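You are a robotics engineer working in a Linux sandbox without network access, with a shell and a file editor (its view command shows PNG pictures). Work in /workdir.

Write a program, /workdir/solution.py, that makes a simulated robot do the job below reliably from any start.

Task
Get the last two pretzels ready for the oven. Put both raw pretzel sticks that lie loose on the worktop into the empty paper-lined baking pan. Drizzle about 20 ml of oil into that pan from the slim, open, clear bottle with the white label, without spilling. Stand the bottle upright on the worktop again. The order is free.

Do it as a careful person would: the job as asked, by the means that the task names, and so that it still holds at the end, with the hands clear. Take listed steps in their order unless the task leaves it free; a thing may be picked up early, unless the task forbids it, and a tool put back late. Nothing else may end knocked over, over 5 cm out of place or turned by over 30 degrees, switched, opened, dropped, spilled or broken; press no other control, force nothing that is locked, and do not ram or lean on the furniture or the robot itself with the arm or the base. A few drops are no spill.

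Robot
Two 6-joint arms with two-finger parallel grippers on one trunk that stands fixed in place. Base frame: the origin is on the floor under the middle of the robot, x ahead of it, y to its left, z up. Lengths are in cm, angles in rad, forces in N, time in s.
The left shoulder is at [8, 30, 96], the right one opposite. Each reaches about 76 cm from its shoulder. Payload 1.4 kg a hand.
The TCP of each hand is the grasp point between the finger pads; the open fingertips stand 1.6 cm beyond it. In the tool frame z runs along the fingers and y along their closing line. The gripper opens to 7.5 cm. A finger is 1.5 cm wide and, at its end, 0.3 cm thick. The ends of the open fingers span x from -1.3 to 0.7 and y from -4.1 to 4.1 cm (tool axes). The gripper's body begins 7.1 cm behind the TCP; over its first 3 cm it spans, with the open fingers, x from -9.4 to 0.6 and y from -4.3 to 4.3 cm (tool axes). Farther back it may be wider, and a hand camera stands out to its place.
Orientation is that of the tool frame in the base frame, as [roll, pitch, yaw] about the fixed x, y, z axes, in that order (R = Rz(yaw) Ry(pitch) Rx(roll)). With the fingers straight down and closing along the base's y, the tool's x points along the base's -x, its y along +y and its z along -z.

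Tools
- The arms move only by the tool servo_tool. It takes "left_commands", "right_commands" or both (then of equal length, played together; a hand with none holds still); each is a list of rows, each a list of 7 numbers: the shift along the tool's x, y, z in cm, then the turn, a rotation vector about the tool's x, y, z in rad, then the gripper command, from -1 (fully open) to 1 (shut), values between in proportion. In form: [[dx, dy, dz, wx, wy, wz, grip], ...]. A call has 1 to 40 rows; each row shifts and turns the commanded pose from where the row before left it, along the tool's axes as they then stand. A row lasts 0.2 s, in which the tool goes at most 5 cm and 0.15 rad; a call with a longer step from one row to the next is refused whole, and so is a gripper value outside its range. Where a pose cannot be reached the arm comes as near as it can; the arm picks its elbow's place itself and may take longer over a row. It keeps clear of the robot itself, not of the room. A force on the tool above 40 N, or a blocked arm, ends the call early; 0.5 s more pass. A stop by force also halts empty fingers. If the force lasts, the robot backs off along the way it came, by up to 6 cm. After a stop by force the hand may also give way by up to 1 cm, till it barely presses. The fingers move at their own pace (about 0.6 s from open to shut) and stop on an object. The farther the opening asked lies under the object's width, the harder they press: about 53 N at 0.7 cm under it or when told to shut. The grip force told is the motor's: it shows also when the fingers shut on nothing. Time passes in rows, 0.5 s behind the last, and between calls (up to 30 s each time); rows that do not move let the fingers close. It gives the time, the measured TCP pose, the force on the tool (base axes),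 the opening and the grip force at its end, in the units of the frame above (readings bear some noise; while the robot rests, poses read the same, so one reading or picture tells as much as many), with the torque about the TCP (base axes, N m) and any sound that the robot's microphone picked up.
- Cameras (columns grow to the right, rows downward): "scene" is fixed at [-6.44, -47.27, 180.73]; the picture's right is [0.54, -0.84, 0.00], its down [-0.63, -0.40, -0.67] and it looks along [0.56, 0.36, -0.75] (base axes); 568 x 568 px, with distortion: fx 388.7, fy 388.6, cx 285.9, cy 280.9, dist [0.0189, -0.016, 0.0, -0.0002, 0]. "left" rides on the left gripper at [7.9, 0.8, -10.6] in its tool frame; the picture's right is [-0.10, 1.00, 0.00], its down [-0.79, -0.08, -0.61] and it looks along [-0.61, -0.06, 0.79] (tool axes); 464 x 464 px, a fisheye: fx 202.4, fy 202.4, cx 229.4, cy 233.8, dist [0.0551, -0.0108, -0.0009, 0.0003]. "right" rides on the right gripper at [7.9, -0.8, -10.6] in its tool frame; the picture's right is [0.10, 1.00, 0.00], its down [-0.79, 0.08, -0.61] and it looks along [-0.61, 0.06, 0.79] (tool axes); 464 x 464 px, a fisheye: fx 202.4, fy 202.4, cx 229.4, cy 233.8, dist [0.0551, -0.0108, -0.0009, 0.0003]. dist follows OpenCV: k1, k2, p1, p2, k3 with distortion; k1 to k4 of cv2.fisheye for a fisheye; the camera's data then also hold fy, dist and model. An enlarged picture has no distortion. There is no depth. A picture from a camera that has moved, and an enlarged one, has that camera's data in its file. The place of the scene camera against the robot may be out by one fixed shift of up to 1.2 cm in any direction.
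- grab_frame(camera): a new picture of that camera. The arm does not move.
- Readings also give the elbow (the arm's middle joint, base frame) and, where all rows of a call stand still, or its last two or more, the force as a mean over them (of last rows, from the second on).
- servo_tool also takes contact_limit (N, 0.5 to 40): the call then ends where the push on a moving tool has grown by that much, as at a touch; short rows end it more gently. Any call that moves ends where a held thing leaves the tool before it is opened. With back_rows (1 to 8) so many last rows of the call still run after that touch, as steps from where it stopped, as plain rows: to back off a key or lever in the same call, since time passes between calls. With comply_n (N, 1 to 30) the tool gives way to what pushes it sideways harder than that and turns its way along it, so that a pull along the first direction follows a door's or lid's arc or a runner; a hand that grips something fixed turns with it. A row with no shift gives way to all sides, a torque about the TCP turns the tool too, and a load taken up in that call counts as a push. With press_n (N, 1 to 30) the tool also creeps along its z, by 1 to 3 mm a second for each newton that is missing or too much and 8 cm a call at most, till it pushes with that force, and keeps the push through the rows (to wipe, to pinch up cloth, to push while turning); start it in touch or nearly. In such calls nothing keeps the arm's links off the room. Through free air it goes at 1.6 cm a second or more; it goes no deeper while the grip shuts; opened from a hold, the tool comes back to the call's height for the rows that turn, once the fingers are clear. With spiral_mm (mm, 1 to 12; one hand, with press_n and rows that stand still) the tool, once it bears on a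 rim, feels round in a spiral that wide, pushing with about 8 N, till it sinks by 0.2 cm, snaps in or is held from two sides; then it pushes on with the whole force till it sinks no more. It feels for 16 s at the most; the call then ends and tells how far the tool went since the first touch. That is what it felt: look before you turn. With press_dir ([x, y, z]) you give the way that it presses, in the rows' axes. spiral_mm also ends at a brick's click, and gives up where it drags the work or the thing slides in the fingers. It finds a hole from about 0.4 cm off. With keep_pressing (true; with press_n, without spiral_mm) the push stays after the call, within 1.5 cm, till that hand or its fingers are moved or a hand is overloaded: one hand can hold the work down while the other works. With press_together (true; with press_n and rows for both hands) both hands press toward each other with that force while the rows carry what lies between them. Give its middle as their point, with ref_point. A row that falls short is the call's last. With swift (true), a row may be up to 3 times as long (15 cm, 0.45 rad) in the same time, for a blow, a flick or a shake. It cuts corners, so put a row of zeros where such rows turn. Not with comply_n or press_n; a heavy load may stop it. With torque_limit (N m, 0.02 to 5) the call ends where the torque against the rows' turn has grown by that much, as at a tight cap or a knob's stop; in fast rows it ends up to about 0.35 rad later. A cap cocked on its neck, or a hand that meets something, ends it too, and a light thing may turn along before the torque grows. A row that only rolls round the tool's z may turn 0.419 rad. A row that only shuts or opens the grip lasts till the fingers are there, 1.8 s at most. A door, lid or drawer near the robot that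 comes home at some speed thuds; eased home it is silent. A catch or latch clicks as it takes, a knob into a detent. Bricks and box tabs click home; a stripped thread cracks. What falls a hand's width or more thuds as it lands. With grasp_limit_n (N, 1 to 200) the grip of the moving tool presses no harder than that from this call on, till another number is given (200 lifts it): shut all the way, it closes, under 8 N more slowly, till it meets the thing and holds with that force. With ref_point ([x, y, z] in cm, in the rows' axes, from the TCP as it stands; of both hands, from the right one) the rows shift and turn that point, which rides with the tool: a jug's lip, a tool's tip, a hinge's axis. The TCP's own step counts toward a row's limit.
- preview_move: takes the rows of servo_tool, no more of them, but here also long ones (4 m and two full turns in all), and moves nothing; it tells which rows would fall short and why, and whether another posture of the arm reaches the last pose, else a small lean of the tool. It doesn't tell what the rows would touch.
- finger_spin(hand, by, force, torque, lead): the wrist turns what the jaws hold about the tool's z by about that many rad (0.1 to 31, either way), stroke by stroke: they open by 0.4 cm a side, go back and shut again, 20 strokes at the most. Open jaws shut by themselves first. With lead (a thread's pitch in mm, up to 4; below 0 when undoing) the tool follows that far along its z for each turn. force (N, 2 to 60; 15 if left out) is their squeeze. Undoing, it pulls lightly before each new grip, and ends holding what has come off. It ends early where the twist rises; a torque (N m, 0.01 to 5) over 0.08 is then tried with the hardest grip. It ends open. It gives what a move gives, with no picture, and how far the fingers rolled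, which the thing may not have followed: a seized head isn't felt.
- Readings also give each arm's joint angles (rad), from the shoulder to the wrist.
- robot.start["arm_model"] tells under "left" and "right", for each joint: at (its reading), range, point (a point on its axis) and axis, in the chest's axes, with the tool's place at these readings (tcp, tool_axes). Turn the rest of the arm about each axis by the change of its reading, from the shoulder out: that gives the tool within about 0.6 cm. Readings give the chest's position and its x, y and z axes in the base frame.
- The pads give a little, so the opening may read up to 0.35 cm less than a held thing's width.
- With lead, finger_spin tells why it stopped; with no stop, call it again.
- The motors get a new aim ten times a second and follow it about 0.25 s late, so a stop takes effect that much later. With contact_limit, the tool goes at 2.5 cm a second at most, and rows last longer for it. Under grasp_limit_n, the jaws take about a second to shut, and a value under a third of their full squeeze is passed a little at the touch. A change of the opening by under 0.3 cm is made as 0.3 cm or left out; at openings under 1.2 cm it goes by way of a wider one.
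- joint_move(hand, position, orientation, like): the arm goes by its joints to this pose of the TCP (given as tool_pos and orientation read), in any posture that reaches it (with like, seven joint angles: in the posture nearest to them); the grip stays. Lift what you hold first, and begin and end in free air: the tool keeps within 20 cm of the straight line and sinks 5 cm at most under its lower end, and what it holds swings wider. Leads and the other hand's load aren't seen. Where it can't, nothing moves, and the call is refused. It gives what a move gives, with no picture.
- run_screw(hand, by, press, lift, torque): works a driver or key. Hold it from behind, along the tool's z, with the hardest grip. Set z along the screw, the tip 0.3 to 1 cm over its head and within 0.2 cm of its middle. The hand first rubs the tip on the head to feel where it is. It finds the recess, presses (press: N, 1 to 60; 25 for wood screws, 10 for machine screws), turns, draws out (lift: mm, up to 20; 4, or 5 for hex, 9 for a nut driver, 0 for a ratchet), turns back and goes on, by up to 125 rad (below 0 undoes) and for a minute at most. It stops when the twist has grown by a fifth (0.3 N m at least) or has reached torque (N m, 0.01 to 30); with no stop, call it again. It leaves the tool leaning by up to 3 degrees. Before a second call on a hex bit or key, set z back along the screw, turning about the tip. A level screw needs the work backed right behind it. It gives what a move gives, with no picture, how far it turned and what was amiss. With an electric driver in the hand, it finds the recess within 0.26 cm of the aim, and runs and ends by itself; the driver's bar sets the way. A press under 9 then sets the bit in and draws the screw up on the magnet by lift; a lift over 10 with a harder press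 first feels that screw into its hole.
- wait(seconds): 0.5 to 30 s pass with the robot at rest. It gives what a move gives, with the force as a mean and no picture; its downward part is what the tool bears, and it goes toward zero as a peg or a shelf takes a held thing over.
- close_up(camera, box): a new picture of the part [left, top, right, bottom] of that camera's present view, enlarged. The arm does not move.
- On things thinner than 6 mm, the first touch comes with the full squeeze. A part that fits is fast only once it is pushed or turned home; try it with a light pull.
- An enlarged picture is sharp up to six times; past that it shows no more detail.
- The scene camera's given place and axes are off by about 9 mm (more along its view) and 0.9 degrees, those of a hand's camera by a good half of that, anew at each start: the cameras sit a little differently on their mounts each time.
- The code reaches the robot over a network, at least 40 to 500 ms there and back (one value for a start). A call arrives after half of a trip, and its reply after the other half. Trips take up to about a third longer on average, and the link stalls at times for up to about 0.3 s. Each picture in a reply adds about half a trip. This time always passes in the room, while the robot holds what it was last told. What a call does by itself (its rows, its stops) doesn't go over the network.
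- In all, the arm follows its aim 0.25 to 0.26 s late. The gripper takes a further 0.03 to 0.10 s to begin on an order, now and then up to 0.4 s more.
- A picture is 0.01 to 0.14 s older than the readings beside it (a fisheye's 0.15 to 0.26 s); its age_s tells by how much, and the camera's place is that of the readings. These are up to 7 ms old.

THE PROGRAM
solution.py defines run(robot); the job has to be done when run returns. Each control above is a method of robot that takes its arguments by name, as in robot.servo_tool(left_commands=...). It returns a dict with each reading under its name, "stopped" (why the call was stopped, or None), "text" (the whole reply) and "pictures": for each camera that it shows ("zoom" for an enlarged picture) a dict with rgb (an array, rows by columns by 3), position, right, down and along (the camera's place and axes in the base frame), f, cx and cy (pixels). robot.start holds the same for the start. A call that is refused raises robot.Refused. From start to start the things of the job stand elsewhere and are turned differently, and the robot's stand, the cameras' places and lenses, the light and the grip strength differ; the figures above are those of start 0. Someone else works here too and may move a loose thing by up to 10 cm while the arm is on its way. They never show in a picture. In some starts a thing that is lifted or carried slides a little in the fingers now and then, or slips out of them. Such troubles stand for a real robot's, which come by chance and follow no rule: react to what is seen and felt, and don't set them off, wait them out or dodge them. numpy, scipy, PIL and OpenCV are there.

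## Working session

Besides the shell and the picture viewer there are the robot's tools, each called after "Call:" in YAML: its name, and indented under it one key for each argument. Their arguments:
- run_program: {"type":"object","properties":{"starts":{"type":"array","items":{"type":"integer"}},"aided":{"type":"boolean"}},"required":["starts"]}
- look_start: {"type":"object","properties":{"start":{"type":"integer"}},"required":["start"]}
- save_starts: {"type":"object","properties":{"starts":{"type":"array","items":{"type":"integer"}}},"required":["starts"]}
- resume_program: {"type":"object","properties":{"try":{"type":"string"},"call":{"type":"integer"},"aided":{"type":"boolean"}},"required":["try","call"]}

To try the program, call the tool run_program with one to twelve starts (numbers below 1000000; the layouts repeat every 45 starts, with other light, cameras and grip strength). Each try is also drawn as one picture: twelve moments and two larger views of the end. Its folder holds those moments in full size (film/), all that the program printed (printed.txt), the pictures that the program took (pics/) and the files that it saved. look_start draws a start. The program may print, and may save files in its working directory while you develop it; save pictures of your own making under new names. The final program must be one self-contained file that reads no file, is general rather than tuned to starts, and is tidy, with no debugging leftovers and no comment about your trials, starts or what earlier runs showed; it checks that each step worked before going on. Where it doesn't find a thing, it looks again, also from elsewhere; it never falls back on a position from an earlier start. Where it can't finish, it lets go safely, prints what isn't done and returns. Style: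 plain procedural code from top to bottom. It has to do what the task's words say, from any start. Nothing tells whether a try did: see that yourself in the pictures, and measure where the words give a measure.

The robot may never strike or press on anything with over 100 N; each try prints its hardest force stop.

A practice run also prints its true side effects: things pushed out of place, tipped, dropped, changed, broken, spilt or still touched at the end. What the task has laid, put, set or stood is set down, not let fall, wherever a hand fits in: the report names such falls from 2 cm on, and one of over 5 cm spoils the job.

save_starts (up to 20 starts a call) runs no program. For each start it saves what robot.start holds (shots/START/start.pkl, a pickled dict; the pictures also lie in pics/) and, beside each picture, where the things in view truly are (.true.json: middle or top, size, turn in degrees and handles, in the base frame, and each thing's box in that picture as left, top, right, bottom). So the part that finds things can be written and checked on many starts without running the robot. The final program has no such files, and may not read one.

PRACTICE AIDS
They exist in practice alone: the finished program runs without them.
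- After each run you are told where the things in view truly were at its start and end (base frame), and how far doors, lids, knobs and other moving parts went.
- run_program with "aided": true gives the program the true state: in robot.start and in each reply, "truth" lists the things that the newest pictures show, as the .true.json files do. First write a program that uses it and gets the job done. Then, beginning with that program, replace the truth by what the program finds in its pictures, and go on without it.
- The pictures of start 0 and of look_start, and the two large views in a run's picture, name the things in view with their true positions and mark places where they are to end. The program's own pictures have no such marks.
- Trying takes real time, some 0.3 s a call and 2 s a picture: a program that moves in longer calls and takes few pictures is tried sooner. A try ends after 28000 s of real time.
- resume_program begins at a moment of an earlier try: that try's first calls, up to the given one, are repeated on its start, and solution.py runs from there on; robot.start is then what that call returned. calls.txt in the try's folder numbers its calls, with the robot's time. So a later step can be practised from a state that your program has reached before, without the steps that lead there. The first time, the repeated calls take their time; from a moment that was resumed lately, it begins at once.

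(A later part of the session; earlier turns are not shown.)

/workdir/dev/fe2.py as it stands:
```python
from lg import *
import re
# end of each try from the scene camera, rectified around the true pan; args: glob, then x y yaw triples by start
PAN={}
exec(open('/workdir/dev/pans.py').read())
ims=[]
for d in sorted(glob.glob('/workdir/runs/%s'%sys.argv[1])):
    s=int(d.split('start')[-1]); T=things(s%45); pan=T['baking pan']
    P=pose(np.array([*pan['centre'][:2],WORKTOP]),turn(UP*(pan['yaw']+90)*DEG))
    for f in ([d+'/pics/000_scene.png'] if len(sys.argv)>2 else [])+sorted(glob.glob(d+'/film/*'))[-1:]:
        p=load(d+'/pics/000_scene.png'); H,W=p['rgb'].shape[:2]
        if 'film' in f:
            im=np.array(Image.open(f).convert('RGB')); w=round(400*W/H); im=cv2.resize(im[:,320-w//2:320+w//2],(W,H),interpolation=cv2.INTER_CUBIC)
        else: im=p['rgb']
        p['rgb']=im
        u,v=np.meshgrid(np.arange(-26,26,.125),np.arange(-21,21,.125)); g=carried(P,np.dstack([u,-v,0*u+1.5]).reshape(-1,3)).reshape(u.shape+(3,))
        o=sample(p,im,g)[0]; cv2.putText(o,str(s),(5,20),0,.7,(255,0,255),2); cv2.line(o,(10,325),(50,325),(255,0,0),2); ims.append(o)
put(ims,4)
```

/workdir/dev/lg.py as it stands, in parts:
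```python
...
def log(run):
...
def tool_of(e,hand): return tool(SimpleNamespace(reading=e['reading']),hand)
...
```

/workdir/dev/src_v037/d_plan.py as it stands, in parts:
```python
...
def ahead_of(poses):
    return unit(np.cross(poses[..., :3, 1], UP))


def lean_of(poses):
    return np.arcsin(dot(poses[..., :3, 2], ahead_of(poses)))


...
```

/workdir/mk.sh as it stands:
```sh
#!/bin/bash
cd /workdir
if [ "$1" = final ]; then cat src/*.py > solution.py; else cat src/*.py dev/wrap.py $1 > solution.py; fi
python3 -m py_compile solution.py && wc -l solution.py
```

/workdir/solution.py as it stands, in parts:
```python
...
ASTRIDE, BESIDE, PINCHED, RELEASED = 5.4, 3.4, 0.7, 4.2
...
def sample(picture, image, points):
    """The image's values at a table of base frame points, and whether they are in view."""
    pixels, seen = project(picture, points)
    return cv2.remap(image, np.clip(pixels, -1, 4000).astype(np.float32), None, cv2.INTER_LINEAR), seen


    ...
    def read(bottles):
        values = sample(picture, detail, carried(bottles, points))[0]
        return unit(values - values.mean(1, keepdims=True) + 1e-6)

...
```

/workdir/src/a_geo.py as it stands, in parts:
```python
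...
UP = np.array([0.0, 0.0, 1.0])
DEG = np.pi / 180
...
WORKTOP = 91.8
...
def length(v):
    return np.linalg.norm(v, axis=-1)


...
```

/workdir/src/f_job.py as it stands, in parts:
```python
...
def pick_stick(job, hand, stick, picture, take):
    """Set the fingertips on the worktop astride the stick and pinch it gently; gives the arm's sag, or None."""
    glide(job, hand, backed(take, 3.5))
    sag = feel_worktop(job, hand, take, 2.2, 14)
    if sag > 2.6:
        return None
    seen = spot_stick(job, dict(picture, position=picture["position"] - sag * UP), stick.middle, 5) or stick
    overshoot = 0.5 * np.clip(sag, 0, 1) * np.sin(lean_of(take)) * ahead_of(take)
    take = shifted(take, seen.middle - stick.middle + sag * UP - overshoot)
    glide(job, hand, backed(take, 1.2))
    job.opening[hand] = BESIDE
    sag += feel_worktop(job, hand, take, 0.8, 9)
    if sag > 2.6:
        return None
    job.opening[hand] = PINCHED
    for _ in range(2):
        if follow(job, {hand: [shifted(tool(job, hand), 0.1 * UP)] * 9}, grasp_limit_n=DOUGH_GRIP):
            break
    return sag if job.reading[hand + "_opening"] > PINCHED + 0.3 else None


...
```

```bash
cd /workdir/dev; cat > sh2.py <<'E'
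from lg import *
rows=[]
for run in sorted(d.split('/')[-2] for pat in sys.argv[1:] for d in glob.glob('/workdir/runs/%s/log.pkl'%pat)):
  L=log(run); paper=None; before=None; nth=0; rel=None
  for e in L:
    if e['f'] not in('order','start'): continue
    by=[b for b in e.get('by',[]) if b not in('follow','persist')]
    r=e['r']
    for t in r.get('truth',[]):
        if t['name']=='parchment sheet': paper=np.array(t['centre'])
    if e['f']!='order' or not by: continue
    k=e['k']; hand='left' if 'left_commands' in k else 'right'
    def near(T):
        return min([t for t in r.get('truth',[]) if t['name']=='pretzel stick'],key=lambda t:length(np.array(t['centre'][:2])-T[:2,3]))
    if by[-1]=='pick_stick':
        T=tool_of(e,hand); a=ahead_of(T); s=np.cross(UP,a); d=np.array(near(T)['centre'])-T[:3,3]
        tk=(lean_of(T)/DEG,T[2,1],T[2,3]-WORKTOP,d@a,d@s)
    if by[-1]=='ferry':
        before=paper; T=tool_of(e,hand)
        st=np.array(near(T)['centre']); a=ahead_of(T); s=np.cross(UP,a); d=st-T[:3,3]; rel=(d@a,d@s,d[2])
    if by[-2:]==['release_stick','set_opening'] and 'put_down' in by and before is not None:
        T=tool_of(e,hand); a=ahead_of(T); s=np.cross(UP,a); d=paper-before; nth+=1
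        st=np.array(near(T)['centre'])-T[:3,3]
        rows.append((run,nth,hand[0],*tk,T[2,1],d@a,d@s,*rel,st@a,st@s))
        before=None
for r in sorted(rows,key=lambda r:(r[1],r[4]-r[8])): print('%-13s %d %s take lean %2.0f cant %5.2f z %.1f rel %4.1f %4.1f| lay cant %5.2f | shove %4.1f %4.1f | hang %4.1f %4.1f %4.1f | lie %4.1f %4.1f'%r)
E
python3 sh2.py '037*' '038*' '039*' | sed 's/_start/ /'
```

```text
038 254  1 r take lean 36 cant -0.55 z 2.3 rel  0.2  0.1| lay cant -0.04 | shove  0.2  1.9 | hang  0.8  0.8 -3.0 | lie -0.2  0.4
039 164  1 r take lean 36 cant -0.55 z 2.3 rel  0.2 -0.0| lay cant -0.06 | shove  0.8  2.4 | hang  1.0  0.8 -3.0 | lie -0.3  0.4
038 321  1 r take lean 36 cant -0.52 z 1.8 rel  0.6  0.7| lay cant -0.04 | shove  0.2  1.8 | hang  0.5  1.3 -2.3 | lie -0.6  0.7
038 231  1 r take lean 36 cant -0.51 z 1.8 rel  1.4  0.4| lay cant -0.04 | shove  1.4  2.7 | hang  1.2  1.0 -2.2 | lie  0.5  0.8
039 231  1 r take lean 36 cant -0.50 z 1.7 rel  1.5  0.3| lay cant -0.05 | shove  3.9  3.6 | hang  1.0  0.8 -2.6 | lie  0.7  0.8
038 164  1 r take lean 36 cant -0.51 z 2.2 rel -0.2  0.2| lay cant -0.06 | shove  1.0  2.4 | hang  0.4  0.7 -3.1 | lie -0.9  0.3
037 321  1 r take lean 36 cant -0.51 z 1.7 rel  0.8  0.7| lay cant -0.05 | shove  0.5  2.7 | hang  0.5  1.2 -2.1 | lie -0.4  0.8
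037 141  1 r take lean 36 cant -0.46 z 1.7 rel  1.0  0.9| lay cant -0.04 | shove  0.3  1.8 | hang  0.9  1.2 -1.9 | lie  0.1  0.7
038 81   1 l take lean 36 cant  0.00 z 1.2 rel -0.1 -0.2| lay cant  0.42 | shove  1.6 -0.9 | hang  0.7 -0.5 -1.7 | lie -0.0  0.2
039 321  1 r take lean 36 cant -0.46 z 1.8 rel  1.0  0.7| lay cant -0.05 | shove  0.4  1.9 | hang  0.8  1.1 -1.9 | lie  0.1  0.6
038 141  1 r take lean 36 cant -0.46 z 1.7 rel  1.1  0.9| lay cant -0.05 | shove  0.2  1.8 | hang  0.8  1.2 -1.8 | lie  0.0  0.7
037 81   1 l take lean 36 cant  0.01 z 1.2 rel -0.1 -0.1| lay cant  0.42 | shove  0.2 -0.7 | hang  0.7 -0.6 -1.6 | lie  0.0  0.5
039 120  1 r take lean 47 cant -0.44 z 3.1 rel -1.7 -0.2| lay cant -0.03 | shove -1.2  1.0 | hang  0.3  0.3 -5.2 | lie -1.8  0.4
038 120  1 r take lean 48 cant -0.44 z 3.0 rel -0.1  0.1| lay cant -0.04 | shove  1.2  0.0 | hang  1.0  0.4 -4.3 | lie -0.2  0.1
037 120  1 r take lean 48 cant -0.43 z 3.1 rel -3.0 -0.2| lay cant -0.03 | shove -3.1 -0.2 | hang  0.2  0.0 -6.4 | lie -3.2 -0.0
037 86   1 l take lean 12 cant  0.01 z 1.5 rel  0.2 -0.3| lay cant  0.27 | shove -0.1 -0.5 | hang  1.4 -0.5 -1.7 | lie  0.4  0.6
038 86   1 l take lean 12 cant -0.00 z 1.5 rel  0.1 -0.3| lay cant  0.26 | shove -0.0 -1.6 | hang  1.3 -0.5 -1.8 | lie  0.4  0.0
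037 164  1 l take lean 36 cant  0.22 z 1.5 rel  1.0 -0.4| lay cant  0.46 | shove  2.3  0.8 | hang  1.5 -0.9 -2.5 | lie  1.1  0.5
037 180  1 r take lean 36 cant -0.26 z 2.8 rel -2.3  0.4| lay cant -0.04 | shove -2.8  0.5 | hang  0.5  0.2 -4.9 | lie -2.1 -0.0
039 180  1 r take lean 36 cant -0.26 z 2.8 rel -2.0  0.3| lay cant -0.04 | shove -2.8  0.5 | hang  0.9  0.1 -4.8 | lie -1.9  0.0
038 180  1 r take lean 36 cant -0.25 z 2.9 rel -0.9  0.3| lay cant -0.04 | shove  0.2  0.7 | hang  1.0  0.4 -3.8 | lie -0.6 -0.2
039 108  1 r take lean 42 cant -0.21 z 2.8 rel -2.1  0.1| lay cant -0.03 | shove -3.9  0.3 | hang  1.1 -0.1 -5.3 | lie -2.0 -0.1
039 153  1 r take lean 42 cant -0.21 z 2.7 rel -1.2 -0.1| lay cant -0.03 | shove -2.7 -0.2 | hang  0.9 -0.0 -4.3 | lie -1.2 -0.0
037 108  1 r take lean 43 cant -0.21 z 2.9 rel -2.9  0.2| lay cant -0.03 | shove -3.1  0.1 | hang  0.2 -0.0 -5.4 | lie -2.7 -0.1
037 83   1 l take lean 12 cant -0.01 z 1.6 rel -0.2 -0.4| lay cant  0.16 | shove  0.2 -1.5 | hang  0.7 -0.5 -2.3 | lie -0.4 -0.1
038 108  1 r take lean 42 cant -0.20 z 2.7 rel -1.6  0.1| lay cant -0.04 | shove -3.2  0.3 | hang  1.3  0.1 -4.8 | lie -1.5 -0.1
038 83   1 l take lean 12 cant -0.00 z 1.6 rel -0.2 -0.4| lay cant  0.16 | shove  0.9 -1.6 | hang  0.8 -0.7 -2.2 | lie -0.2 -0.3
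037 77   1 r take lean 36 cant -0.16 z 1.5 rel  1.1  0.1| lay cant -0.04 | shove  0.3 -0.0 | hang  0.7  0.5 -1.6 | lie  0.1  0.2
039 77   1 r take lean 36 cant -0.16 z 1.5 rel  1.0  0.1| lay cant -0.04 | shove  0.7  0.0 | hang  0.7  1.0 -1.7 | lie  0.1  0.5
038 77   1 r take lean 36 cant -0.16 z 1.5 rel  1.0  0.0| lay cant -0.05 | shove  0.6 -0.1 | hang  0.7  0.8 -1.7 | lie  0.2  0.6
037 254  1 l take lean 42 cant  0.25 z 1.5 rel -0.3 -0.4| lay cant -0.36 | shove  0.2  0.1 | hang  0.7 -1.4 -1.8 | lie -1.1 -1.2
037 231  1 l take lean 36 cant  0.30 z 2.6 rel -0.8 -0.2| lay cant -0.53 | shove -0.8 -0.3 | hang  1.2 -0.4 -4.5 | lie -1.0 -0.3
037 231  2 r take lean 36 cant -0.51 z 1.7 rel  1.4  0.5| lay cant  0.09 | shove  0.2  0.5 | hang  1.1  1.2 -2.0 | lie  0.4  0.8
037 254  2 r take lean 36 cant -0.46 z 2.2 rel  0.1  0.3| lay cant  0.10 | shove  0.6  2.2 | hang  0.6  0.9 -3.0 | lie -0.3  0.6
039 108  2 r take lean 35 cant -0.54 z 3.3 rel -0.7 -0.7| lay cant  0.01 | shove  0.0  0.0 | hang  1.1  0.5 -4.5 | lie -0.7  0.5
038 108  2 r take lean 35 cant -0.54 z 3.3 rel  0.3 -0.7| lay cant -0.00 | shove  0.1  0.0 | hang  1.0  0.5 -4.6 | lie -6.8 -2.9
037 108  2 r take lean 35 cant -0.53 z 3.2 rel -1.0 -0.8| lay cant -0.00 | shove  0.0  0.0 | hang  0.9  0.3 -4.4 | lie -0.9  0.4
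037 180  2 r take lean 35 cant -0.53 z 3.2 rel -0.9 -0.3| lay cant -0.03 | shove  0.0  0.0 | hang  1.0  0.4 -4.2 | lie -0.5  0.2
038 180  2 r take lean 35 cant -0.53 z 3.4 rel -0.3 -0.4| lay cant -0.04 | shove  0.4  0.9 | hang  1.1  0.5 -4.6 | lie -0.1 -0.2
039 180  2 r take lean 36 cant -0.49 z 3.2 rel -0.9 -0.2| lay cant -0.03 | shove  0.0  0.0 | hang  1.0  0.4 -4.3 | lie -0.6 -0.2
039 153  2 r take lean 47 cant -0.42 z 3.1 rel -1.6 -0.4| lay cant -0.03 | shove  0.5  2.6 | hang  1.2  0.0 -5.8 | lie -1.4 -0.2
038 164  2 l take lean 30 cant  0.22 z 1.7 rel  0.4 -0.3| lay cant  0.51 | shove  0.0  0.0 | hang  1.8 -0.9 -2.0 | lie  0.9  2.0
039 164  2 l take lean 30 cant  0.22 z 1.8 rel  0.6 -0.1| lay cant  0.51 | shove  0.1 -0.0 | hang  1.8 -0.7 -2.2 | lie  0.9  0.8
039 77   2 r take lean 37 cant -0.32 z 1.4 rel  1.0  0.4| lay cant -0.03 | shove  0.0  0.0 | hang  0.8  0.8 -1.9 | lie  0.1 -0.2
037 77   2 r take lean 37 cant -0.32 z 1.4 rel  1.2  0.4| lay cant -0.05 | shove  1.7  0.7 | hang  0.9  1.1 -2.0 | lie  0.6  0.4
038 77   2 r take lean 36 cant -0.32 z 1.4 rel  1.3  0.3| lay cant -0.05 | shove  0.0  0.0 | hang -0.3  0.4 -2.5 | lie -0.7  0.9
037 120  2 r take lean 42 cant -0.24 z 2.9 rel -1.7  0.3| lay cant -0.03 | shove -1.6  0.5 | hang  1.0  0.5 -4.7 | lie -1.7  0.4
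038 120  2 r take lean 43 cant -0.21 z 2.9 rel -1.5  0.5| lay cant -0.03 | shove -1.4  0.5 | hang  1.4  0.6 -4.6 | lie -1.3  0.5
039 120  2 r take lean 43 cant -0.20 z 2.9 rel -2.9  0.5| lay cant -0.03 | shove -0.9 -0.0 | hang  0.1  0.5 -5.0 | lie -2.5  0.2
037 81   2 l take lean 30 cant  0.11 z 1.5 rel  0.6 -0.2| lay cant  0.26 | shove  0.0  0.0 | hang  1.7 -1.3 -2.1 | lie  0.5 -0.4
038 81   2 l take lean 30 cant  0.12 z 1.4 rel  0.3 -0.1| lay cant  0.25 | shove  0.0  0.0 | hang  1.8 -1.1 -1.8 | lie  0.7 -0.8
038 86   2 l take lean 36 cant  0.06 z 1.4 rel  0.2  0.0| lay cant  0.17 | shove -0.2  0.1 | hang  1.7 -0.7 -1.4 | lie  0.8 -0.9
038 83   2 l take lean 36 cant -0.00 z 1.5 rel  0.0 -0.3| lay cant  0.04 | shove -0.3  0.1 | hang  1.5 -0.6 -2.6 | lie -0.0  0.1
037 83   2 l take lean 36 cant -0.01 z 1.5 rel -0.1 -0.4| lay cant  0.04 | shove -0.1 -0.1 | hang  1.4 -0.5 -2.6 | lie -0.3  0.0
037 164  2 r take lean 36 cant -0.50 z 2.3 rel -0.0  0.2| lay cant -0.53 | shove  0.1 -0.1 | hang  0.7 -0.1 -3.0 | lie -0.9 -0.8
037 86   2 l take lean 36 cant  0.06 z 1.3 rel  0.2 -0.1| lay cant -0.02 | shove -0.6  0.1 | hang  1.5 -1.1 -1.8 | lie  0.2  0.1
038 254  2 l take lean 42 cant  0.26 z 1.6 rel -0.0 -0.3| lay cant -0.36 | shove  0.0  0.0 | hang  0.8 -1.7 -1.7 | lie -0.5 -1.1
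039 231  2 l take lean 42 cant  0.25 z 2.5 rel -0.9 -0.2| lay cant -0.42 | shove -0.1 -0.1 | hang  0.9 -0.2 -4.2 | lie -0.8 -0.0
038 141  2 l take lean 36 cant  0.25 z 2.5 rel  0.2 -0.4| lay cant -0.52 | shove -0.1 -0.1 | hang  2.2 -0.4 -4.2 | lie  0.1 -0.1
037 141  2 l take lean 36 cant  0.25 z 2.7 rel -0.5 -0.3| lay cant -0.53 | shove -0.3  0.1 | hang  1.3 -0.3 -4.2 | lie -0.4 -0.0
039 321  2 l take lean 36 cant  0.30 z 2.6 rel  0.2 -0.2| lay cant -0.53 | shove  0.0  0.0 | hang  2.1 -0.4 -4.2 | lie -0.1 -0.3
037 321  2 l take lean 36 cant  0.31 z 2.8 rel -0.3 -0.3| lay cant -0.52 | shove -0.0 -0.1 | hang  1.5 -0.4 -4.3 | lie -0.1 -0.1
038 231  2 l take lean 36 cant  0.30 z 2.7 rel -0.5 -0.1| lay cant -0.53 | shove -0.6  0.2 | hang  1.4 -0.2 -4.4 | lie -0.4 -0.3
038 321  2 l take lean 37 cant  0.35 z 2.6 rel -0.4 -0.3| lay cant -0.54 | shove -0.1  0.0 | hang  1.7 -0.4 -4.4 | lie -0.2 -0.3
```

```bash
cd /workdir; python3 - <<'E'
p='src/f_job.py'
s=open(p).read()
s=s.replace("overshoot = 0.5 * np.clip","overshoot = 0.75 * np.clip").replace('> PINCHED + 0.3 else None','> PINCHED + 0.5 else None')
old='''    """Set the fingertips on the worktop astride the stick and pinch it gently; gives the arm's sag, or None."""
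'''
new='''    """Set the fingertips on the worktop astride the stick and pinch it gently; gives the arm's sag, or None.

    Leaning fingers on a sagging arm meet the stick beyond the aim, so the aim is drawn back by that much.
    """
'''
assert old in s
open(p,'w').write(s.replace(old,new))
E
./mk.sh final; python3 dev/unused.py; awk 'length>120' solution.py | wc -l; grep -n "truth\|open(\|pickle\|import " solution.py; cp solution.py dev/solution_v040.py; python3 -c "
import random; random.seed(7); s=random.sample(range(1000,9000),12); print(s,[x%45 for x in s])"
```

```text
1624 solution.py
unused top ['run']
dups []
long []
0
5:from types import SimpleNamespace
7:import cv2
8:import numpy as np
9:from scipy.spatial.transform import Rotation
[3652, 8764, 2235, 4234, 6332, 1395, 1593, 7727, 5389, 1771, 3995, 5774] [7, 34, 30, 4, 32, 0, 18, 32, 34, 16, 35, 14]
```

Call:
run_program:
  starts: [3652,8764,2235,4234,6332,1395,1593,7727,5389,1771,3995,5774]

```text
start 3652: the program ran to its end; ended at 323 s after 170 calls; force stops 0; side effects: none; picture: runs/040_start3652/film.png
truly, at the start (base frame, cm): pretzel stick middle [49.2, 5.9, 92.8]; baking pan middle [59.2, -28.2, 92.7], turned -91.0 degrees; pretzel stick middle [58.7, 3.7, 92.9]; oil bottle middle [50.8, -56.9, 102.1], turned -54.0 degrees; parchment sheet middle [59.8, -27.7, 92.7], its own corners [[39.7, -13.9, 93.9], [39.5, -40.6, 94.0], [79.5, -41.5, 94.0], [80.3, -14.8, 94.6]], 100% lying open; gap cover strip middle [65.1, 20.2, 91.2], turned -90.0 degrees; cutlery drawer middle [62.5, -52.2, 77.0], slid to 0.0 (shut 0.0, open 40.0); oil bottle cap middle [57.0, -65.0, 92.5], turned -90.0 degrees; oven door middle [39.9, 59.6, 57.2], turned to -0.0 degrees (shut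 0.0, open 88.0)
truly, at the end (base frame, cm): pretzel stick middle [62.2, -24.5, 93.3]; baking pan middle [59.2, -28.2, 92.7], turned -91.0 degrees; pretzel stick middle [62.4, -34.6, 93.4]; oil bottle middle [51.9, -57.5, 102.1], turned -58.0 degrees; worktop top [74.0, -74.0, 91.8], turned -90.0 degrees; parchment sheet middle [56.7, -26.9, 92.8], its own corners [[37.5, -12.1, 94.9], [35.8, -38.8, 95.4], [76.0, -41.8, 93.0], [78.1, -15.4, 93.2]], 100% lying open
truly, parts that move: cutlery drawer slides from 0 (shut) to 400 (open) mm: 0 at the start, 0 to 0 on the way, 0 at the end; oven door turns from 0 (shut) to 88 (open) degrees: -0 at the start, -0 to -0 on the way, -0 at the end; utensil drawer slides from 0 (shut) to 400 (open) mm: 0 at the start, 0 to 0 on the way, 0 at the end; corn starch box flap turns from 0 (shut) to 170 (open) degrees: 100 at the start, 100 to 100 on the way, 100 at the end; baking soda box flap turns from 0 (shut) to 170 (open) degrees: 84 at the start, 84 to 84 on the way, 84 at the end; right front burner knob turns from 0 (shut) to 290 (open) degrees: 0 at the start, 0 to 0 on the way, 0 at the end
Sticks laid in the pan: 2. Oil poured: 19.1 ml.

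start 8764: the program ran to its end; ended at 332 s after 172 calls; force stops 0; side effects: none; picture: runs/040_start8764/film.png
truly, at the start (base frame, cm): pretzel stick middle [44.2, 20.9, 92.8]; baking pan middle [53.7, -10.1, 92.7], turned 91.0 degrees; pretzel stick middle [53.7, 18.7, 92.9]; oil bottle middle [56.6, -41.2, 102.1], turned 93.0 degrees; worktop top [69.0, -59.0, 91.8], turned -90.0 degrees; oil bottle cap middle [52.0, -50.0, 92.5], turned -90.0 degrees; cutlery drawer middle [57.5, -37.2, 77.0], slid to 0.0 (shut 0.0, open 40.0); gap cover strip middle [60.1, 35.2, 91.2], turned -90.0 degrees; utensil drawer middle [57.4, 10.6, 77.0], slid to 0.0 (shut 0.0, open 40.0); parchment sheet middle [53.1, -10.7, 92.7], its own corners [[73.8, -23.5, 93.9], [72.8, 3.2, 93.9], [32.8, 2.3, 94.0], [33.3, -24.5, 94.6]], 99% lying open; pastry brush middle [65.0, -52.0, 92.4], turned -86.0 degrees; ramekin middle [71.0, -35.0, 94.1], turned -90.0 degrees
truly, at the end (base frame, cm): pretzel stick middle [46.5, -10.0, 93.4]; baking pan middle [53.7, -10.1, 92.7], turned 91.0 degrees; pretzel stick middle [59.2, -10.2, 93.4]; oil bottle middle [57.9, -41.2, 102.1], turned 95.0 degrees; worktop top [69.0, -59.0, 91.8], turned -90.0 degrees; oil bottle cap middle [52.0, -50.0, 92.5], turned -90.0 degrees; parchment sheet middle [53.1, -10.5, 92.7], its own corners [[73.5, -23.7, 94.0], [73.0, 2.9, 94.0], [32.8, 2.9, 93.6], [33.3, -23.9, 94.9]], 100% lying open; gap cover strip middle [60.1, 35.2, 91.2], turned -90.0 degrees
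truly, parts that move: cutlery drawer slides from 0 (shut) to 400 (open) mm: 0 at the start, 0 to 0 on the way, 0 at the end; utensil drawer slides from 0 (shut) to 400 (open) mm: 0 at the start, 0 to 0 on the way, 0 at the end; corn starch box flap turns from 0 (shut) to 170 (open) degrees: 100 at the start, 100 to 100 on the way, 100 at the end; right front burner knob turns from 0 (shut) to 290 (open) degrees: 0 at the start, 0 to 0 on the way, 0 at the end; baking soda box flap turns from 0 (shut) to 170 (open) degrees: 84 at the start, 84 to 84 on the way, 84 at the end
Sticks laid in the pan: 2. Oil poured: 19.2 ml.

start 2235: the program ran to its end; ended at 370 s after 200 calls; force stops 0; side effects: none; picture: runs/040_start2235/film.png
truly, at the start (base frame, cm): pretzel stick middle [49.2, 5.9, 92.8]; baking pan middle [55.5, -24.9, 92.7], turned 90.0 degrees; pretzel stick middle [58.7, 3.7, 92.9]; oil bottle middle [47.6, -49.6, 102.1], turned -139.0 degrees; worktop top [74.0, -74.0, 91.8], turned -90.0 degrees; gap cover strip middle [65.1, 20.2, 91.2], turned -90.0 degrees; parchment sheet middle [54.9, -25.5, 92.7], its own corners [[75.2, -38.8, 93.9], [75.0, -12.1, 93.9], [34.9, -12.0, 94.0], [34.7, -38.7, 94.6]], 99% lying open; oil bottle cap middle [57.0, -65.0, 92.5], turned -90.0 degrees
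truly, at the end (base frame, cm): pretzel stick middle [49.1, -20.6, 93.3]; baking pan middle [55.5, -24.9, 92.7], turned 90.0 degrees; pretzel stick middle [49.9, -30.7, 93.4]; oil bottle middle [48.9, -50.1, 102.1], turned -149.0 degrees; worktop top [74.0, -74.0, 91.8], turned -90.0 degrees; parchment sheet middle [54.3, -25.3, 92.8], its own corners [[74.9, -37.5, 94.1], [73.8, -10.8, 93.7], [34.0, -13.1, 94.8], [35.1, -39.8, 94.9]], 99% lying open; hood light switch middle [58.6, 39.1, 151.4], turned to 10.0 degrees (shut -10.0, open 10.0)
truly, parts that move: hood light switch turns from -10 (shut) to 10 (open) degrees: 10 at the start, 10 to 10 on the way, 10 at the end; utensil drawer slides from 0 (shut) to 400 (open) mm: 0 at the start, 0 to 0 on the way, 0 at the end; cutlery drawer slides from 0 (shut) to 400 (open) mm: 0 at the start, 0 to 0 on the way, 0 at the end; corn starch box flap turns from 0 (shut) to 170 (open) degrees: 100 at the start, 100 to 100 on the way, 100 at the end; right front burner knob turns from 0 (shut) to 290 (open) degrees: 0 at the start, 0 to 0 on the way, 0 at the end
Sticks laid in the pan: 2. Oil poured: 19.0 ml.

start 4234: the program ran to its end; ended at 509 s after 396 calls; force stops 0; side effects: none; picture: runs/040_start4234/film.png
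truly, at the start (base frame, cm): pretzel stick middle [39.2, 25.9, 92.8]; baking pan middle [47.9, -0.1, 92.7], turned 87.0 degrees; pretzel stick middle [48.7, 23.7, 92.9]; oil bottle middle [36.1, -25.7, 102.1], turned -151.0 degrees; worktop top [64.0, -54.0, 91.8], turned -90.0 degrees; oil bottle cap middle [47.0, -45.0, 92.5], turned -90.0 degrees; gap cover strip middle [55.1, 40.2, 91.2], turned -90.0 degrees; parchment sheet middle [47.3, -0.6, 92.7], its own corners [[66.9, -14.9, 94.1], [68.0, 11.7, 93.9], [27.9, 13.8, 94.0], [26.5, -12.9, 94.6]], 100% lying open; utensil drawer middle [52.4, 15.6, 77.0], slid to 0.0 (shut 0.0, open 40.0); pastry brush middle [60.0, -47.0, 92.4], turned -86.0 degrees; cutlery drawer middle [52.5, -32.2, 77.0], slid to 0.0 (shut 0.0, open 40.0)
truly, at the end (base frame, cm): pretzel stick middle [39.2, 1.3, 93.6]; baking pan middle [47.9, -0.1, 92.7], turned 87.0 degrees; pretzel stick middle [56.9, -0.3, 93.4]; oil bottle middle [37.5, -25.8, 102.1], turned -160.0 degrees; worktop top [64.0, -54.0, 91.8], turned -90.0 degrees; oil bottle cap middle [47.0, -45.0, 92.5], turned -90.0 degrees; gap cover strip middle [55.1, 40.2, 91.2], turned -90.0 degrees; parchment sheet middle [48.5, 0.3, 92.7], its own corners [[67.3, -14.5, 94.7], [69.7, 12.2, 93.8], [29.4, 15.1, 93.9], [27.6, -11.7, 94.1]], 99% lying open
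truly, parts that move: utensil drawer slides from 0 (shut) to 400 (open) mm: 0 at the start, 0 to 0 on the way, 0 at the end; cutlery drawer slides from 0 (shut) to 400 (open) mm: 0 at the start, 0 to 0 on the way, 0 at the end; corn starch box flap turns from 0 (shut) to 170 (open) degrees: 100 at the start, 100 to 100 on the way, 100 at the end; right front burner knob turns from 0 (shut) to 290 (open) degrees: 0 at the start, 0 to 0 on the way, 0 at the end; baking soda box flap turns from 0 (shut) to 170 (open) degrees: 84 at the start, 84 to 84 on the way, 84 at the end
Sticks laid in the pan: 2. Oil poured: 19.4 ml.

start 6332: the program ran to its end; ended at 299 s after 180 calls; force stops 0; side effects: none; picture: runs/040_start6332/film.png
truly, at the start (base frame, cm): pretzel stick middle [44.2, 10.9, 92.8]; baking pan middle [51.6, -16.9, 92.7], turned 99.0 degrees; pretzel stick middle [53.7, 8.7, 92.9]; oil bottle middle [53.0, -49.4, 102.1], turned 126.0 degrees; worktop top [69.0, -69.0, 91.8], turned -90.0 degrees; gap cover strip middle [60.1, 25.2, 91.2], turned -90.0 degrees; oil bottle cap middle [52.0, -60.0, 92.5], turned -90.0 degrees; parchment sheet middle [51.1, -17.6, 92.7], its own corners [[73.3, -27.4, 94.0], [68.7, -1.1, 93.9], [29.1, -7.6, 94.0], [33.4, -34.0, 94.6]], 100% lying open; cutlery drawer middle [57.5, -47.2, 77.0], slid to 0.0 (shut 0.0, open 40.0)
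truly, at the end (base frame, cm): pretzel stick middle [53.7, -13.6, 93.6]; baking pan middle [51.6, -16.9, 92.7], turned 99.0 degrees; pretzel stick middle [52.5, -23.4, 93.8]; oil bottle middle [54.3, -50.0, 102.1], turned 127.0 degrees; worktop top [69.0, -69.0, 91.8], turned -90.0 degrees; parchment sheet middle [51.0, -17.3, 92.7], its own corners [[73.1, -27.5, 93.9], [68.8, -1.1, 94.0], [29.0, -7.1, 93.7], [33.3, -33.5, 94.9]], 99% lying open; gap cover strip middle [60.1, 25.2, 91.2], turned -90.0 degrees; hood light switch middle [53.6, 44.1, 151.4], turned to 10.0 degrees (shut -10.0, open 10.0)
truly, parts that move: cutlery drawer slides from 0 (shut) to 400 (open) mm: 0 at the start, 0 to 0 on the way, 0 at the end; hood light switch turns from -10 (shut) to 10 (open) degrees: 10 at the start, 10 to 10 on the way, 10 at the end; utensil drawer slides from 0 (shut) to 400 (open) mm: 0 at the start, 0 to 0 on the way, 0 at the end; corn starch box flap turns from 0 (shut) to 170 (open) degrees: 100 at the start, 100 to 100 on the way, 100 at the end; baking soda box flap turns from 0 (shut) to 170 (open) degrees: 84 at the start, 84 to 84 on the way, 84 at the end
Sticks laid in the pan: 2. Oil poured: 19.4 ml.

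start 1395: the program ran to its end; ended at 280 s after 179 calls; force stops 0; side effects: none; picture: runs/040_start1395/film.png
truly, at the start (base frame, cm): pretzel stick middle [49.2, 5.9, 92.8]; baking pan middle [58.0, -24.7, 92.7], turned 0.0 degrees; pretzel stick middle [58.7, 3.7, 92.9]; oil bottle middle [56.6, -57.0, 102.1], turned 109.0 degrees; worktop top [74.0, -74.0, 91.8], turned -90.0 degrees; parchment sheet middle [57.4, -24.1, 92.7], its own corners [[44.1, -44.4, 94.0], [70.9, -44.1, 93.9], [70.8, -4.0, 94.0], [44.0, -4.0, 94.6]], 99% lying open; gap cover strip middle [65.1, 20.2, 91.2], turned -90.0 degrees; cutlery drawer middle [62.5, -52.2, 77.0], slid to 0.0 (shut 0.0, open 40.0); utensil drawer middle [62.4, -4.4, 77.0], slid to 0.0 (shut 0.0, open 40.0); oven door middle [39.9, 59.6, 57.2], turned to -0.0 degrees (shut 0.0, open 88.0); oil bottle cap middle [57.0, -65.0, 92.5], turned -90.0 degrees
truly, at the end (base frame, cm): pretzel stick middle [58.1, -19.4, 93.3]; baking pan middle [58.0, -24.7, 92.7], turned 0.0 degrees; pretzel stick middle [59.3, -32.8, 93.4]; oil bottle middle [57.8, -57.5, 102.1], turned 108.0 degrees; worktop top [74.0, -74.0, 91.8], turned -90.0 degrees; parchment sheet middle [55.0, -24.0, 93.0], its own corners [[43.8, -45.2, 94.7], [70.4, -42.8, 92.4], [66.3, -3.0, 94.7], [39.6, -5.2, 95.3]], 98% lying open
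truly, parts that move: cutlery drawer slides from 0 (shut) to 400 (open) mm: 0 at the start, 0 to 0 on the way, 0 at the end; utensil drawer slides from 0 (shut) to 400 (open) mm: 0 at the start, 0 to 0 on the way, 0 at the end; oven door turns from 0 (shut) to 88 (open) degrees: -0 at the start, -0 to -0 on the way, -0 at the end; corn starch box flap turns from 0 (shut) to 170 (open) degrees: 100 at the start, 100 to 100 on the way, 100 at the end; baking soda box flap turns from 0 (shut) to 170 (open) degrees: 84 at the start, 84 to 84 on the way, 84 at the end; right front burner knob turns from 0 (shut) to 290 (open) degrees: 0 at the start, 0 to 0 on the way, 0 at the end
Sticks laid in the pan: 2. Oil poured: 19.8 ml.

start 1593: the program ran to its end; ended at 285 s after 164 calls; force stops 0; side effects: none; picture: runs/040_start1593/film.png
truly, at the start (base frame, cm): pretzel stick middle [49.2, 5.9, 92.8]; baking pan middle [61.0, -23.0, 92.7], turned -90.0 degrees; pretzel stick middle [58.7, 3.7, 92.9]; oil bottle middle [45.9, -48.6, 102.1], turned 176.0 degrees; worktop top [74.0, -74.0, 91.8], turned -90.0 degrees; parchment sheet middle [61.6, -22.4, 92.7], its own corners [[41.3, -9.1, 94.0], [41.5, -35.8, 93.9], [81.7, -35.9, 94.0], [81.7, -9.1, 94.6]], 99% lying open; gap cover strip middle [65.1, 20.2, 91.2], turned -90.0 degrees; cutlery drawer middle [62.5, -52.2, 77.0], slid to 0.0 (shut 0.0, open 40.0); utensil drawer middle [62.4, -4.4, 77.0], slid to 0.0 (shut 0.0, open 40.0); oil bottle cap middle [57.0, -65.0, 92.5], turned -90.0 degrees; oven door middle [39.9, 59.6, 57.2], turned to -0.0 degrees (shut 0.0, open 88.0)
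truly, at the end (base frame, cm): pretzel stick middle [57.9, -31.4, 93.3]; baking pan middle [61.0, -23.0, 92.7], turned -90.0 degrees; pretzel stick middle [59.2, -20.0, 93.5]; oil bottle middle [46.8, -49.1, 102.1], turned -173.0 degrees; worktop top [74.0, -74.0, 91.8], turned -90.0 degrees; parchment sheet middle [58.9, -22.2, 92.8], its own corners [[39.1, -8.3, 95.3], [38.8, -35.1, 95.5], [78.9, -36.1, 92.8], [79.6, -9.6, 93.4]], 100% lying open
truly, parts that move: cutlery drawer slides from 0 (shut) to 400 (open) mm: 0 at the start, 0 to 0 on the way, 0 at the end; utensil drawer slides from 0 (shut) to 400 (open) mm: 0 at the start, 0 to 0 on the way, 0 at the end; oven door turns from 0 (shut) to 88 (open) degrees: -0 at the start, -0 to -0 on the way, -0 at the end; corn starch box flap turns from 0 (shut) to 170 (open) degrees: 100 at the start, 100 to 100 on the way, 100 at the end; baking soda box flap turns from 0 (shut) to 170 (open) degrees: 84 at the start, 84 to 84 on the way, 84 at the end; right front burner knob turns from 0 (shut) to 290 (open) degrees: 0 at the start, 0 to 0 on the way, 0 at the end
Sticks laid in the pan: 2. Oil poured: 19.1 ml.

start 7727: the program ran to its end; ended at 512 s after 280 calls; force stops 0; side effects: none; picture: runs/040_start7727/film.png
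truly, at the start (base frame, cm): pretzel stick middle [44.2, 10.9, 92.8]; baking pan middle [51.6, -16.9, 92.7], turned 99.0 degrees; pretzel stick middle [53.7, 8.7, 92.9]; oil bottle middle [53.0, -49.4, 102.1], turned 126.0 degrees; worktop top [69.0, -69.0, 91.8], turned -90.0 degrees; gap cover strip middle [60.1, 25.2, 91.2], turned -90.0 degrees; oil bottle cap middle [52.0, -60.0, 92.5], turned -90.0 degrees; parchment sheet middle [51.1, -17.6, 92.7], its own corners [[73.3, -27.4, 94.0], [68.7, -1.1, 93.9], [29.1, -7.6, 94.0], [33.4, -34.0, 94.6]], 100% lying open; cutlery drawer middle [57.5, -47.2, 77.0], slid to 0.0 (shut 0.0, open 40.0)
truly, at the end (base frame, cm): pretzel stick middle [55.4, -12.7, 93.5]; baking pan middle [51.6, -16.9, 92.7], turned 99.0 degrees; pretzel stick middle [49.1, -25.8, 93.4]; oil bottle middle [54.3, -50.2, 102.1], turned 132.0 degrees; worktop top [69.0, -69.0, 91.8], turned -90.0 degrees; parchment sheet middle [51.0, -17.5, 92.7], its own corners [[73.0, -27.6, 94.1], [68.7, -1.2, 94.0], [29.0, -7.3, 93.9], [33.4, -33.7, 94.8]], 99% lying open; gap cover strip middle [60.1, 25.2, 91.2], turned -90.0 degrees; hood light switch middle [53.6, 44.1, 151.4], turned to 10.0 degrees (shut -10.0, open 10.0)
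truly, parts that move: cutlery drawer slides from 0 (shut) to 400 (open) mm: 0 at the start, 0 to 0 on the way, 0 at the end; hood light switch turns from -10 (shut) to 10 (open) degrees: 10 at the start, 10 to 10 on the way, 10 at the end; utensil drawer slides from 0 (shut) to 400 (open) mm: 0 at the start, 0 to 0 on the way, 0 at the end; baking soda box flap turns from 0 (shut) to 170 (open) degrees: 84 at the start, 84 to 84 on the way, 84 at the end; corn starch box flap turns from 0 (shut) to 170 (open) degrees: 100 at the start, 100 to 100 on the way, 100 at the end
Sticks laid in the pan: 2. Oil poured: 21.3 ml.

start 5389: the program ran to its end; ended at 313 s after 177 calls; force stops 0; side effects: none; picture: runs/040_start5389/film.png
truly, at the start (base frame, cm): pretzel stick middle [44.2, 20.9, 92.8]; baking pan middle [53.7, -10.1, 92.7], turned 91.0 degrees; pretzel stick middle [53.7, 18.7, 92.9]; oil bottle middle [56.6, -41.2, 102.1], turned 93.0 degrees; worktop top [69.0, -59.0, 91.8], turned -90.0 degrees; oil bottle cap middle [52.0, -50.0, 92.5], turned -90.0 degrees; cutlery drawer middle [57.5, -37.2, 77.0], slid to 0.0 (shut 0.0, open 40.0); gap cover strip middle [60.1, 35.2, 91.2], turned -90.0 degrees; utensil drawer middle [57.4, 10.6, 77.0], slid to 0.0 (shut 0.0, open 40.0); parchment sheet middle [53.1, -10.7, 92.7], its own corners [[73.8, -23.5, 93.9], [72.8, 3.2, 93.9], [32.8, 2.3, 94.0], [33.3, -24.5, 94.6]], 99% lying open; pastry brush middle [65.0, -52.0, 92.4], turned -86.0 degrees; ramekin middle [71.0, -35.0, 94.1], turned -90.0 degrees
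truly, at the end (base frame, cm): pretzel stick middle [47.0, -8.4, 93.4]; baking pan middle [53.7, -10.1, 92.7], turned 91.0 degrees; pretzel stick middle [60.7, -8.7, 93.4]; oil bottle middle [57.9, -41.4, 102.1], turned 94.0 degrees; worktop top [69.0, -59.0, 91.8], turned -90.0 degrees; parchment sheet middle [51.6, -9.7, 92.8], its own corners [[72.6, -22.1, 92.8], [71.2, 4.5, 93.7], [30.9, 2.7, 94.5], [32.0, -24.0, 93.5]], 100% lying open; oil bottle cap middle [52.0, -50.0, 92.5], turned -90.0 degrees; gap cover strip middle [60.1, 35.2, 91.2], turned -90.0 degrees
truly, parts that move: cutlery drawer slides from 0 (shut) to 400 (open) mm: 0 at the start, 0 to 0 on the way, 0 at the end; utensil drawer slides from 0 (shut) to 400 (open) mm: 0 at the start, 0 to 0 on the way, 0 at the end; corn starch box flap turns from 0 (shut) to 170 (open) degrees: 100 at the start, 100 to 100 on the way, 100 at the end; baking soda box flap turns from 0 (shut) to 170 (open) degrees: 84 at the start, 84 to 84 on the way, 84 at the end
Sticks laid in the pan: 2. Oil poured: 19.5 ml.

start 1771: the program ran to its end; ended at 272 s after 165 calls; force stops 0; side effects: none; picture: runs/040_start1771/film.png
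truly, at the start (base frame, cm): pretzel stick middle [39.2, 25.9, 92.8]; baking pan middle [51.0, -3.0, 92.7], turned -90.0 degrees; pretzel stick middle [48.7, 23.7, 92.9]; oil bottle middle [51.7, -26.8, 102.1], turned 35.0 degrees; oil bottle cap middle [47.0, -45.0, 92.5], turned -90.0 degrees; gap cover strip middle [55.1, 40.2, 91.2], turned -90.0 degrees; utensil drawer middle [52.4, 15.6, 77.0], slid to 0.0 (shut 0.0, open 40.0); pastry brush middle [60.0, -47.0, 92.4], turned -86.0 degrees; parchment sheet middle [51.6, -2.4, 92.7], its own corners [[31.3, 10.9, 94.0], [31.5, -15.8, 93.9], [71.7, -15.9, 94.0], [71.7, 10.9, 94.6]], 99% lying open; cutlery drawer middle [52.5, -32.2, 77.0], slid to 0.0 (shut 0.0, open 40.0)
truly, at the end (base frame, cm): pretzel stick middle [40.9, -4.7, 93.3]; baking pan middle [51.0, -3.0, 92.7], turned -90.0 degrees; pretzel stick middle [56.5, -0.4, 93.4]; oil bottle middle [53.0, -26.8, 102.1], turned 35.0 degrees; worktop top [64.0, -54.0, 91.8], turned -90.0 degrees; oil bottle cap middle [47.0, -45.0, 92.5], turned -90.0 degrees; gap cover strip middle [55.1, 40.2, 91.2], turned -90.0 degrees; parchment sheet middle [51.2, -1.7, 92.7], its own corners [[30.9, 11.5, 94.4], [31.3, -15.1, 94.1], [71.2, -15.2, 94.1], [71.5, 11.6, 94.3]], 99% lying open
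truly, parts that move: utensil drawer slides from 0 (shut) to 400 (open) mm: 0 at the start, 0 to 0 on the way, 0 at the end; cutlery drawer slides from 0 (shut) to 400 (open) mm: 0 at the start, 0 to 0 on the way, 0 at the end; corn starch box flap turns from 0 (shut) to 170 (open) degrees: 100 at the start, 100 to 100 on the way, 100 at the end; baking soda box flap turns from 0 (shut) to 170 (open) degrees: 84 at the start, 84 to 84 on the way, 84 at the end
Sticks laid in the pan: 2. Oil poured: 19.6 ml.

start 3995: the program ran to its end; ended at 358 s after 199 calls; force stops 0; side effects: none; picture: runs/040_start3995/film.png
truly, at the start (base frame, cm): pretzel stick middle [39.2, 25.9, 92.8]; baking pan middle [51.0, -3.0, 92.7], turned -90.0 degrees; pretzel stick middle [48.7, 23.7, 92.9]; oil bottle middle [52.3, -22.8, 102.1], turned 129.0 degrees; worktop top [64.0, -54.0, 91.8], turned -90.0 degrees; oil bottle cap middle [47.0, -45.0, 92.5], turned -90.0 degrees; gap cover strip middle [55.1, 40.2, 91.2], turned -90.0 degrees; utensil drawer middle [52.4, 15.6, 77.0], slid to 0.0 (shut 0.0, open 40.0); pastry brush middle [60.0, -47.0, 92.4], turned -86.0 degrees; parchment sheet middle [51.6, -2.4, 92.7], its own corners [[31.3, 10.9, 94.0], [31.5, -15.8, 93.9], [71.7, -15.9, 94.0], [71.7, 10.9, 94.6]], 99% lying open; cutlery drawer middle [52.5, -32.2, 77.0], slid to 0.0 (shut 0.0, open 40.0)
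truly, at the end (base frame, cm): pretzel stick middle [40.9, -6.0, 93.3]; baking pan middle [51.0, -3.0, 92.7], turned -90.0 degrees; pretzel stick middle [54.0, -4.3, 93.4]; oil bottle middle [53.7, -22.7, 102.1], turned 129.0 degrees; worktop top [64.0, -54.0, 91.8], turned -90.0 degrees; oil bottle cap middle [47.0, -45.0, 92.5], turned -90.0 degrees; gap cover strip middle [55.1, 40.2, 91.2], turned -90.0 degrees; parchment sheet middle [50.5, -2.0, 92.7], its own corners [[30.7, 11.3, 94.9], [30.7, -15.5, 94.4], [70.6, -15.4, 93.9], [70.7, 11.4, 94.2]], 100% lying open
truly, parts that move: utensil drawer slides from 0 (shut) to 400 (open) mm: 0 at the start, 0 to 0 on the way, 0 at the end; cutlery drawer slides from 0 (shut) to 400 (open) mm: 0 at the start, 0 to 0 on the way, 0 at the end; corn starch box flap turns from 0 (shut) to 170 (open) degrees: 100 at the start, 100 to 100 on the way, 100 at the end; baking soda box flap turns from 0 (shut) to 170 (open) degrees: 84 at the start, 84 to 84 on the way, 84 at the end
Sticks laid in the pan: 2. Oil poured: 19.2 ml.

start 5774: the program ran to its end; ended at 389 s after 220 calls; force stops 0; side effects: none; picture: runs/040_start5774/film.png
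truly, at the start (base frame, cm): pretzel stick middle [49.2, 5.9, 92.8]; baking pan middle [58.4, -26.8, 92.7], turned 84.0 degrees; pretzel stick middle [58.7, 3.7, 92.9]; oil bottle middle [58.3, -58.3, 102.1], turned -106.0 degrees; worktop top [74.0, -74.0, 91.8], turned -90.0 degrees; gap cover strip middle [65.1, 20.2, 91.2], turned -90.0 degrees; oil bottle cap middle [57.0, -65.0, 92.5], turned -90.0 degrees; parchment sheet middle [57.7, -27.3, 92.7], its own corners [[76.5, -42.8, 93.9], [79.1, -16.2, 94.0], [39.3, -11.7, 94.0], [36.3, -38.3, 94.6]], 100% lying open
truly, at the end (base frame, cm): pretzel stick middle [62.2, -31.5, 93.3]; baking pan middle [58.4, -26.8, 92.7], turned 84.0 degrees; pretzel stick middle [54.7, -20.9, 93.4]; oil bottle middle [59.7, -59.0, 102.1], turned -100.0 degrees; worktop top [74.0, -74.0, 91.8], turned -90.0 degrees; parchment sheet middle [54.4, -26.6, 92.9], its own corners [[73.0, -42.1, 93.8], [76.3, -16.0, 92.2], [36.4, -10.7, 95.2], [32.5, -37.2, 94.9]], 100% lying open
truly, parts that move: utensil drawer slides from 0 (shut) to 400 (open) mm: 0 at the start, 0 to 0 on the way, 0 at the end; corn starch box flap turns from 0 (shut) to 170 (open) degrees: 100 at the start, 100 to 100 on the way, 100 at the end; cutlery drawer slides from 0 (shut) to 400 (open) mm: 0 at the start, 0 to 0 on the way, 0 at the end; baking soda box flap turns from 0 (shut) to 170 (open) degrees: 84 at the start, 84 to 84 on the way, 84 at the end; right front burner knob turns from 0 (shut) to 290 (open) degrees: 0 at the start, 0 to 0 on the way, 0 at the end; linen drawer slides from 0 (shut) to 400 (open) mm: 0 at the start, 0 to 0 on the way, 0 at the end
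Sticks laid in the pan: 2. Oil poured: 19.3 ml.
```

```bash
cd /workdir/dev; python3 fe2.py '040*'; head -5 ../runs/040_start4234/calls.txt | cut -c1-200; for d in ../runs/040_*; do echo "$(basename $d): $(grep -ci 'left the tool' $d/calls.txt) left; $(grep -ci 'stopped' $d/calls.txt) stopped; $(grep -ci 'thud' $d/calls.txt) thud; $(cat $d/printed.txt | tr '\n' ' ')"; done
```

```text
1 5.1 s servo_tool
2 8.1 s servo_tool
3 8.2 s grab_frame
4 8.3 s grab_frame
5 8.4 s grab_frame
040_start1395: 0 left; 0 stopped; 0 thud; Sticks laid in the pan: 2. Oil poured: 19.8 ml. 
040_start1593: 0 left; 0 stopped; 0 thud; Sticks laid in the pan: 2. Oil poured: 19.1 ml. 
040_start1771: 0 left; 0 stopped; 0 thud; Sticks laid in the pan: 2. Oil poured: 19.6 ml. 
040_start2235: 0 left; 0 stopped; 0 thud; Sticks laid in the pan: 2. Oil poured: 19.0 ml. 
040_start3652: 0 left; 0 stopped; 0 thud; Sticks laid in the pan: 2. Oil poured: 19.1 ml. 
040_start3995: 0 left; 0 stopped; 0 thud; Sticks laid in the pan: 2. Oil poured: 19.2 ml. 
040_start4234: 0 left; 0 stopped; 0 thud; Sticks laid in the pan: 2. Oil poured: 19.4 ml. 
040_start5389: 0 left; 0 stopped; 0 thud; Sticks laid in the pan: 2. Oil poured: 19.5 ml. 
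040_start5774: 0 left; 0 stopped; 0 thud; Sticks laid in the pan: 2. Oil poured: 19.3 ml. 
040_start6332: 0 left; 0 stopped; 0 thud; Sticks laid in the pan: 2. Oil poured: 19.4 ml. 
040_start7727: 0 left; 0 stopped; 0 thud; Sticks laid in the pan: 2. Oil poured: 21.3 ml. 
040_start8764: 0 left; 0 stopped; 0 thud; Sticks laid in the pan: 2. Oil poured: 19.2 ml. 
```

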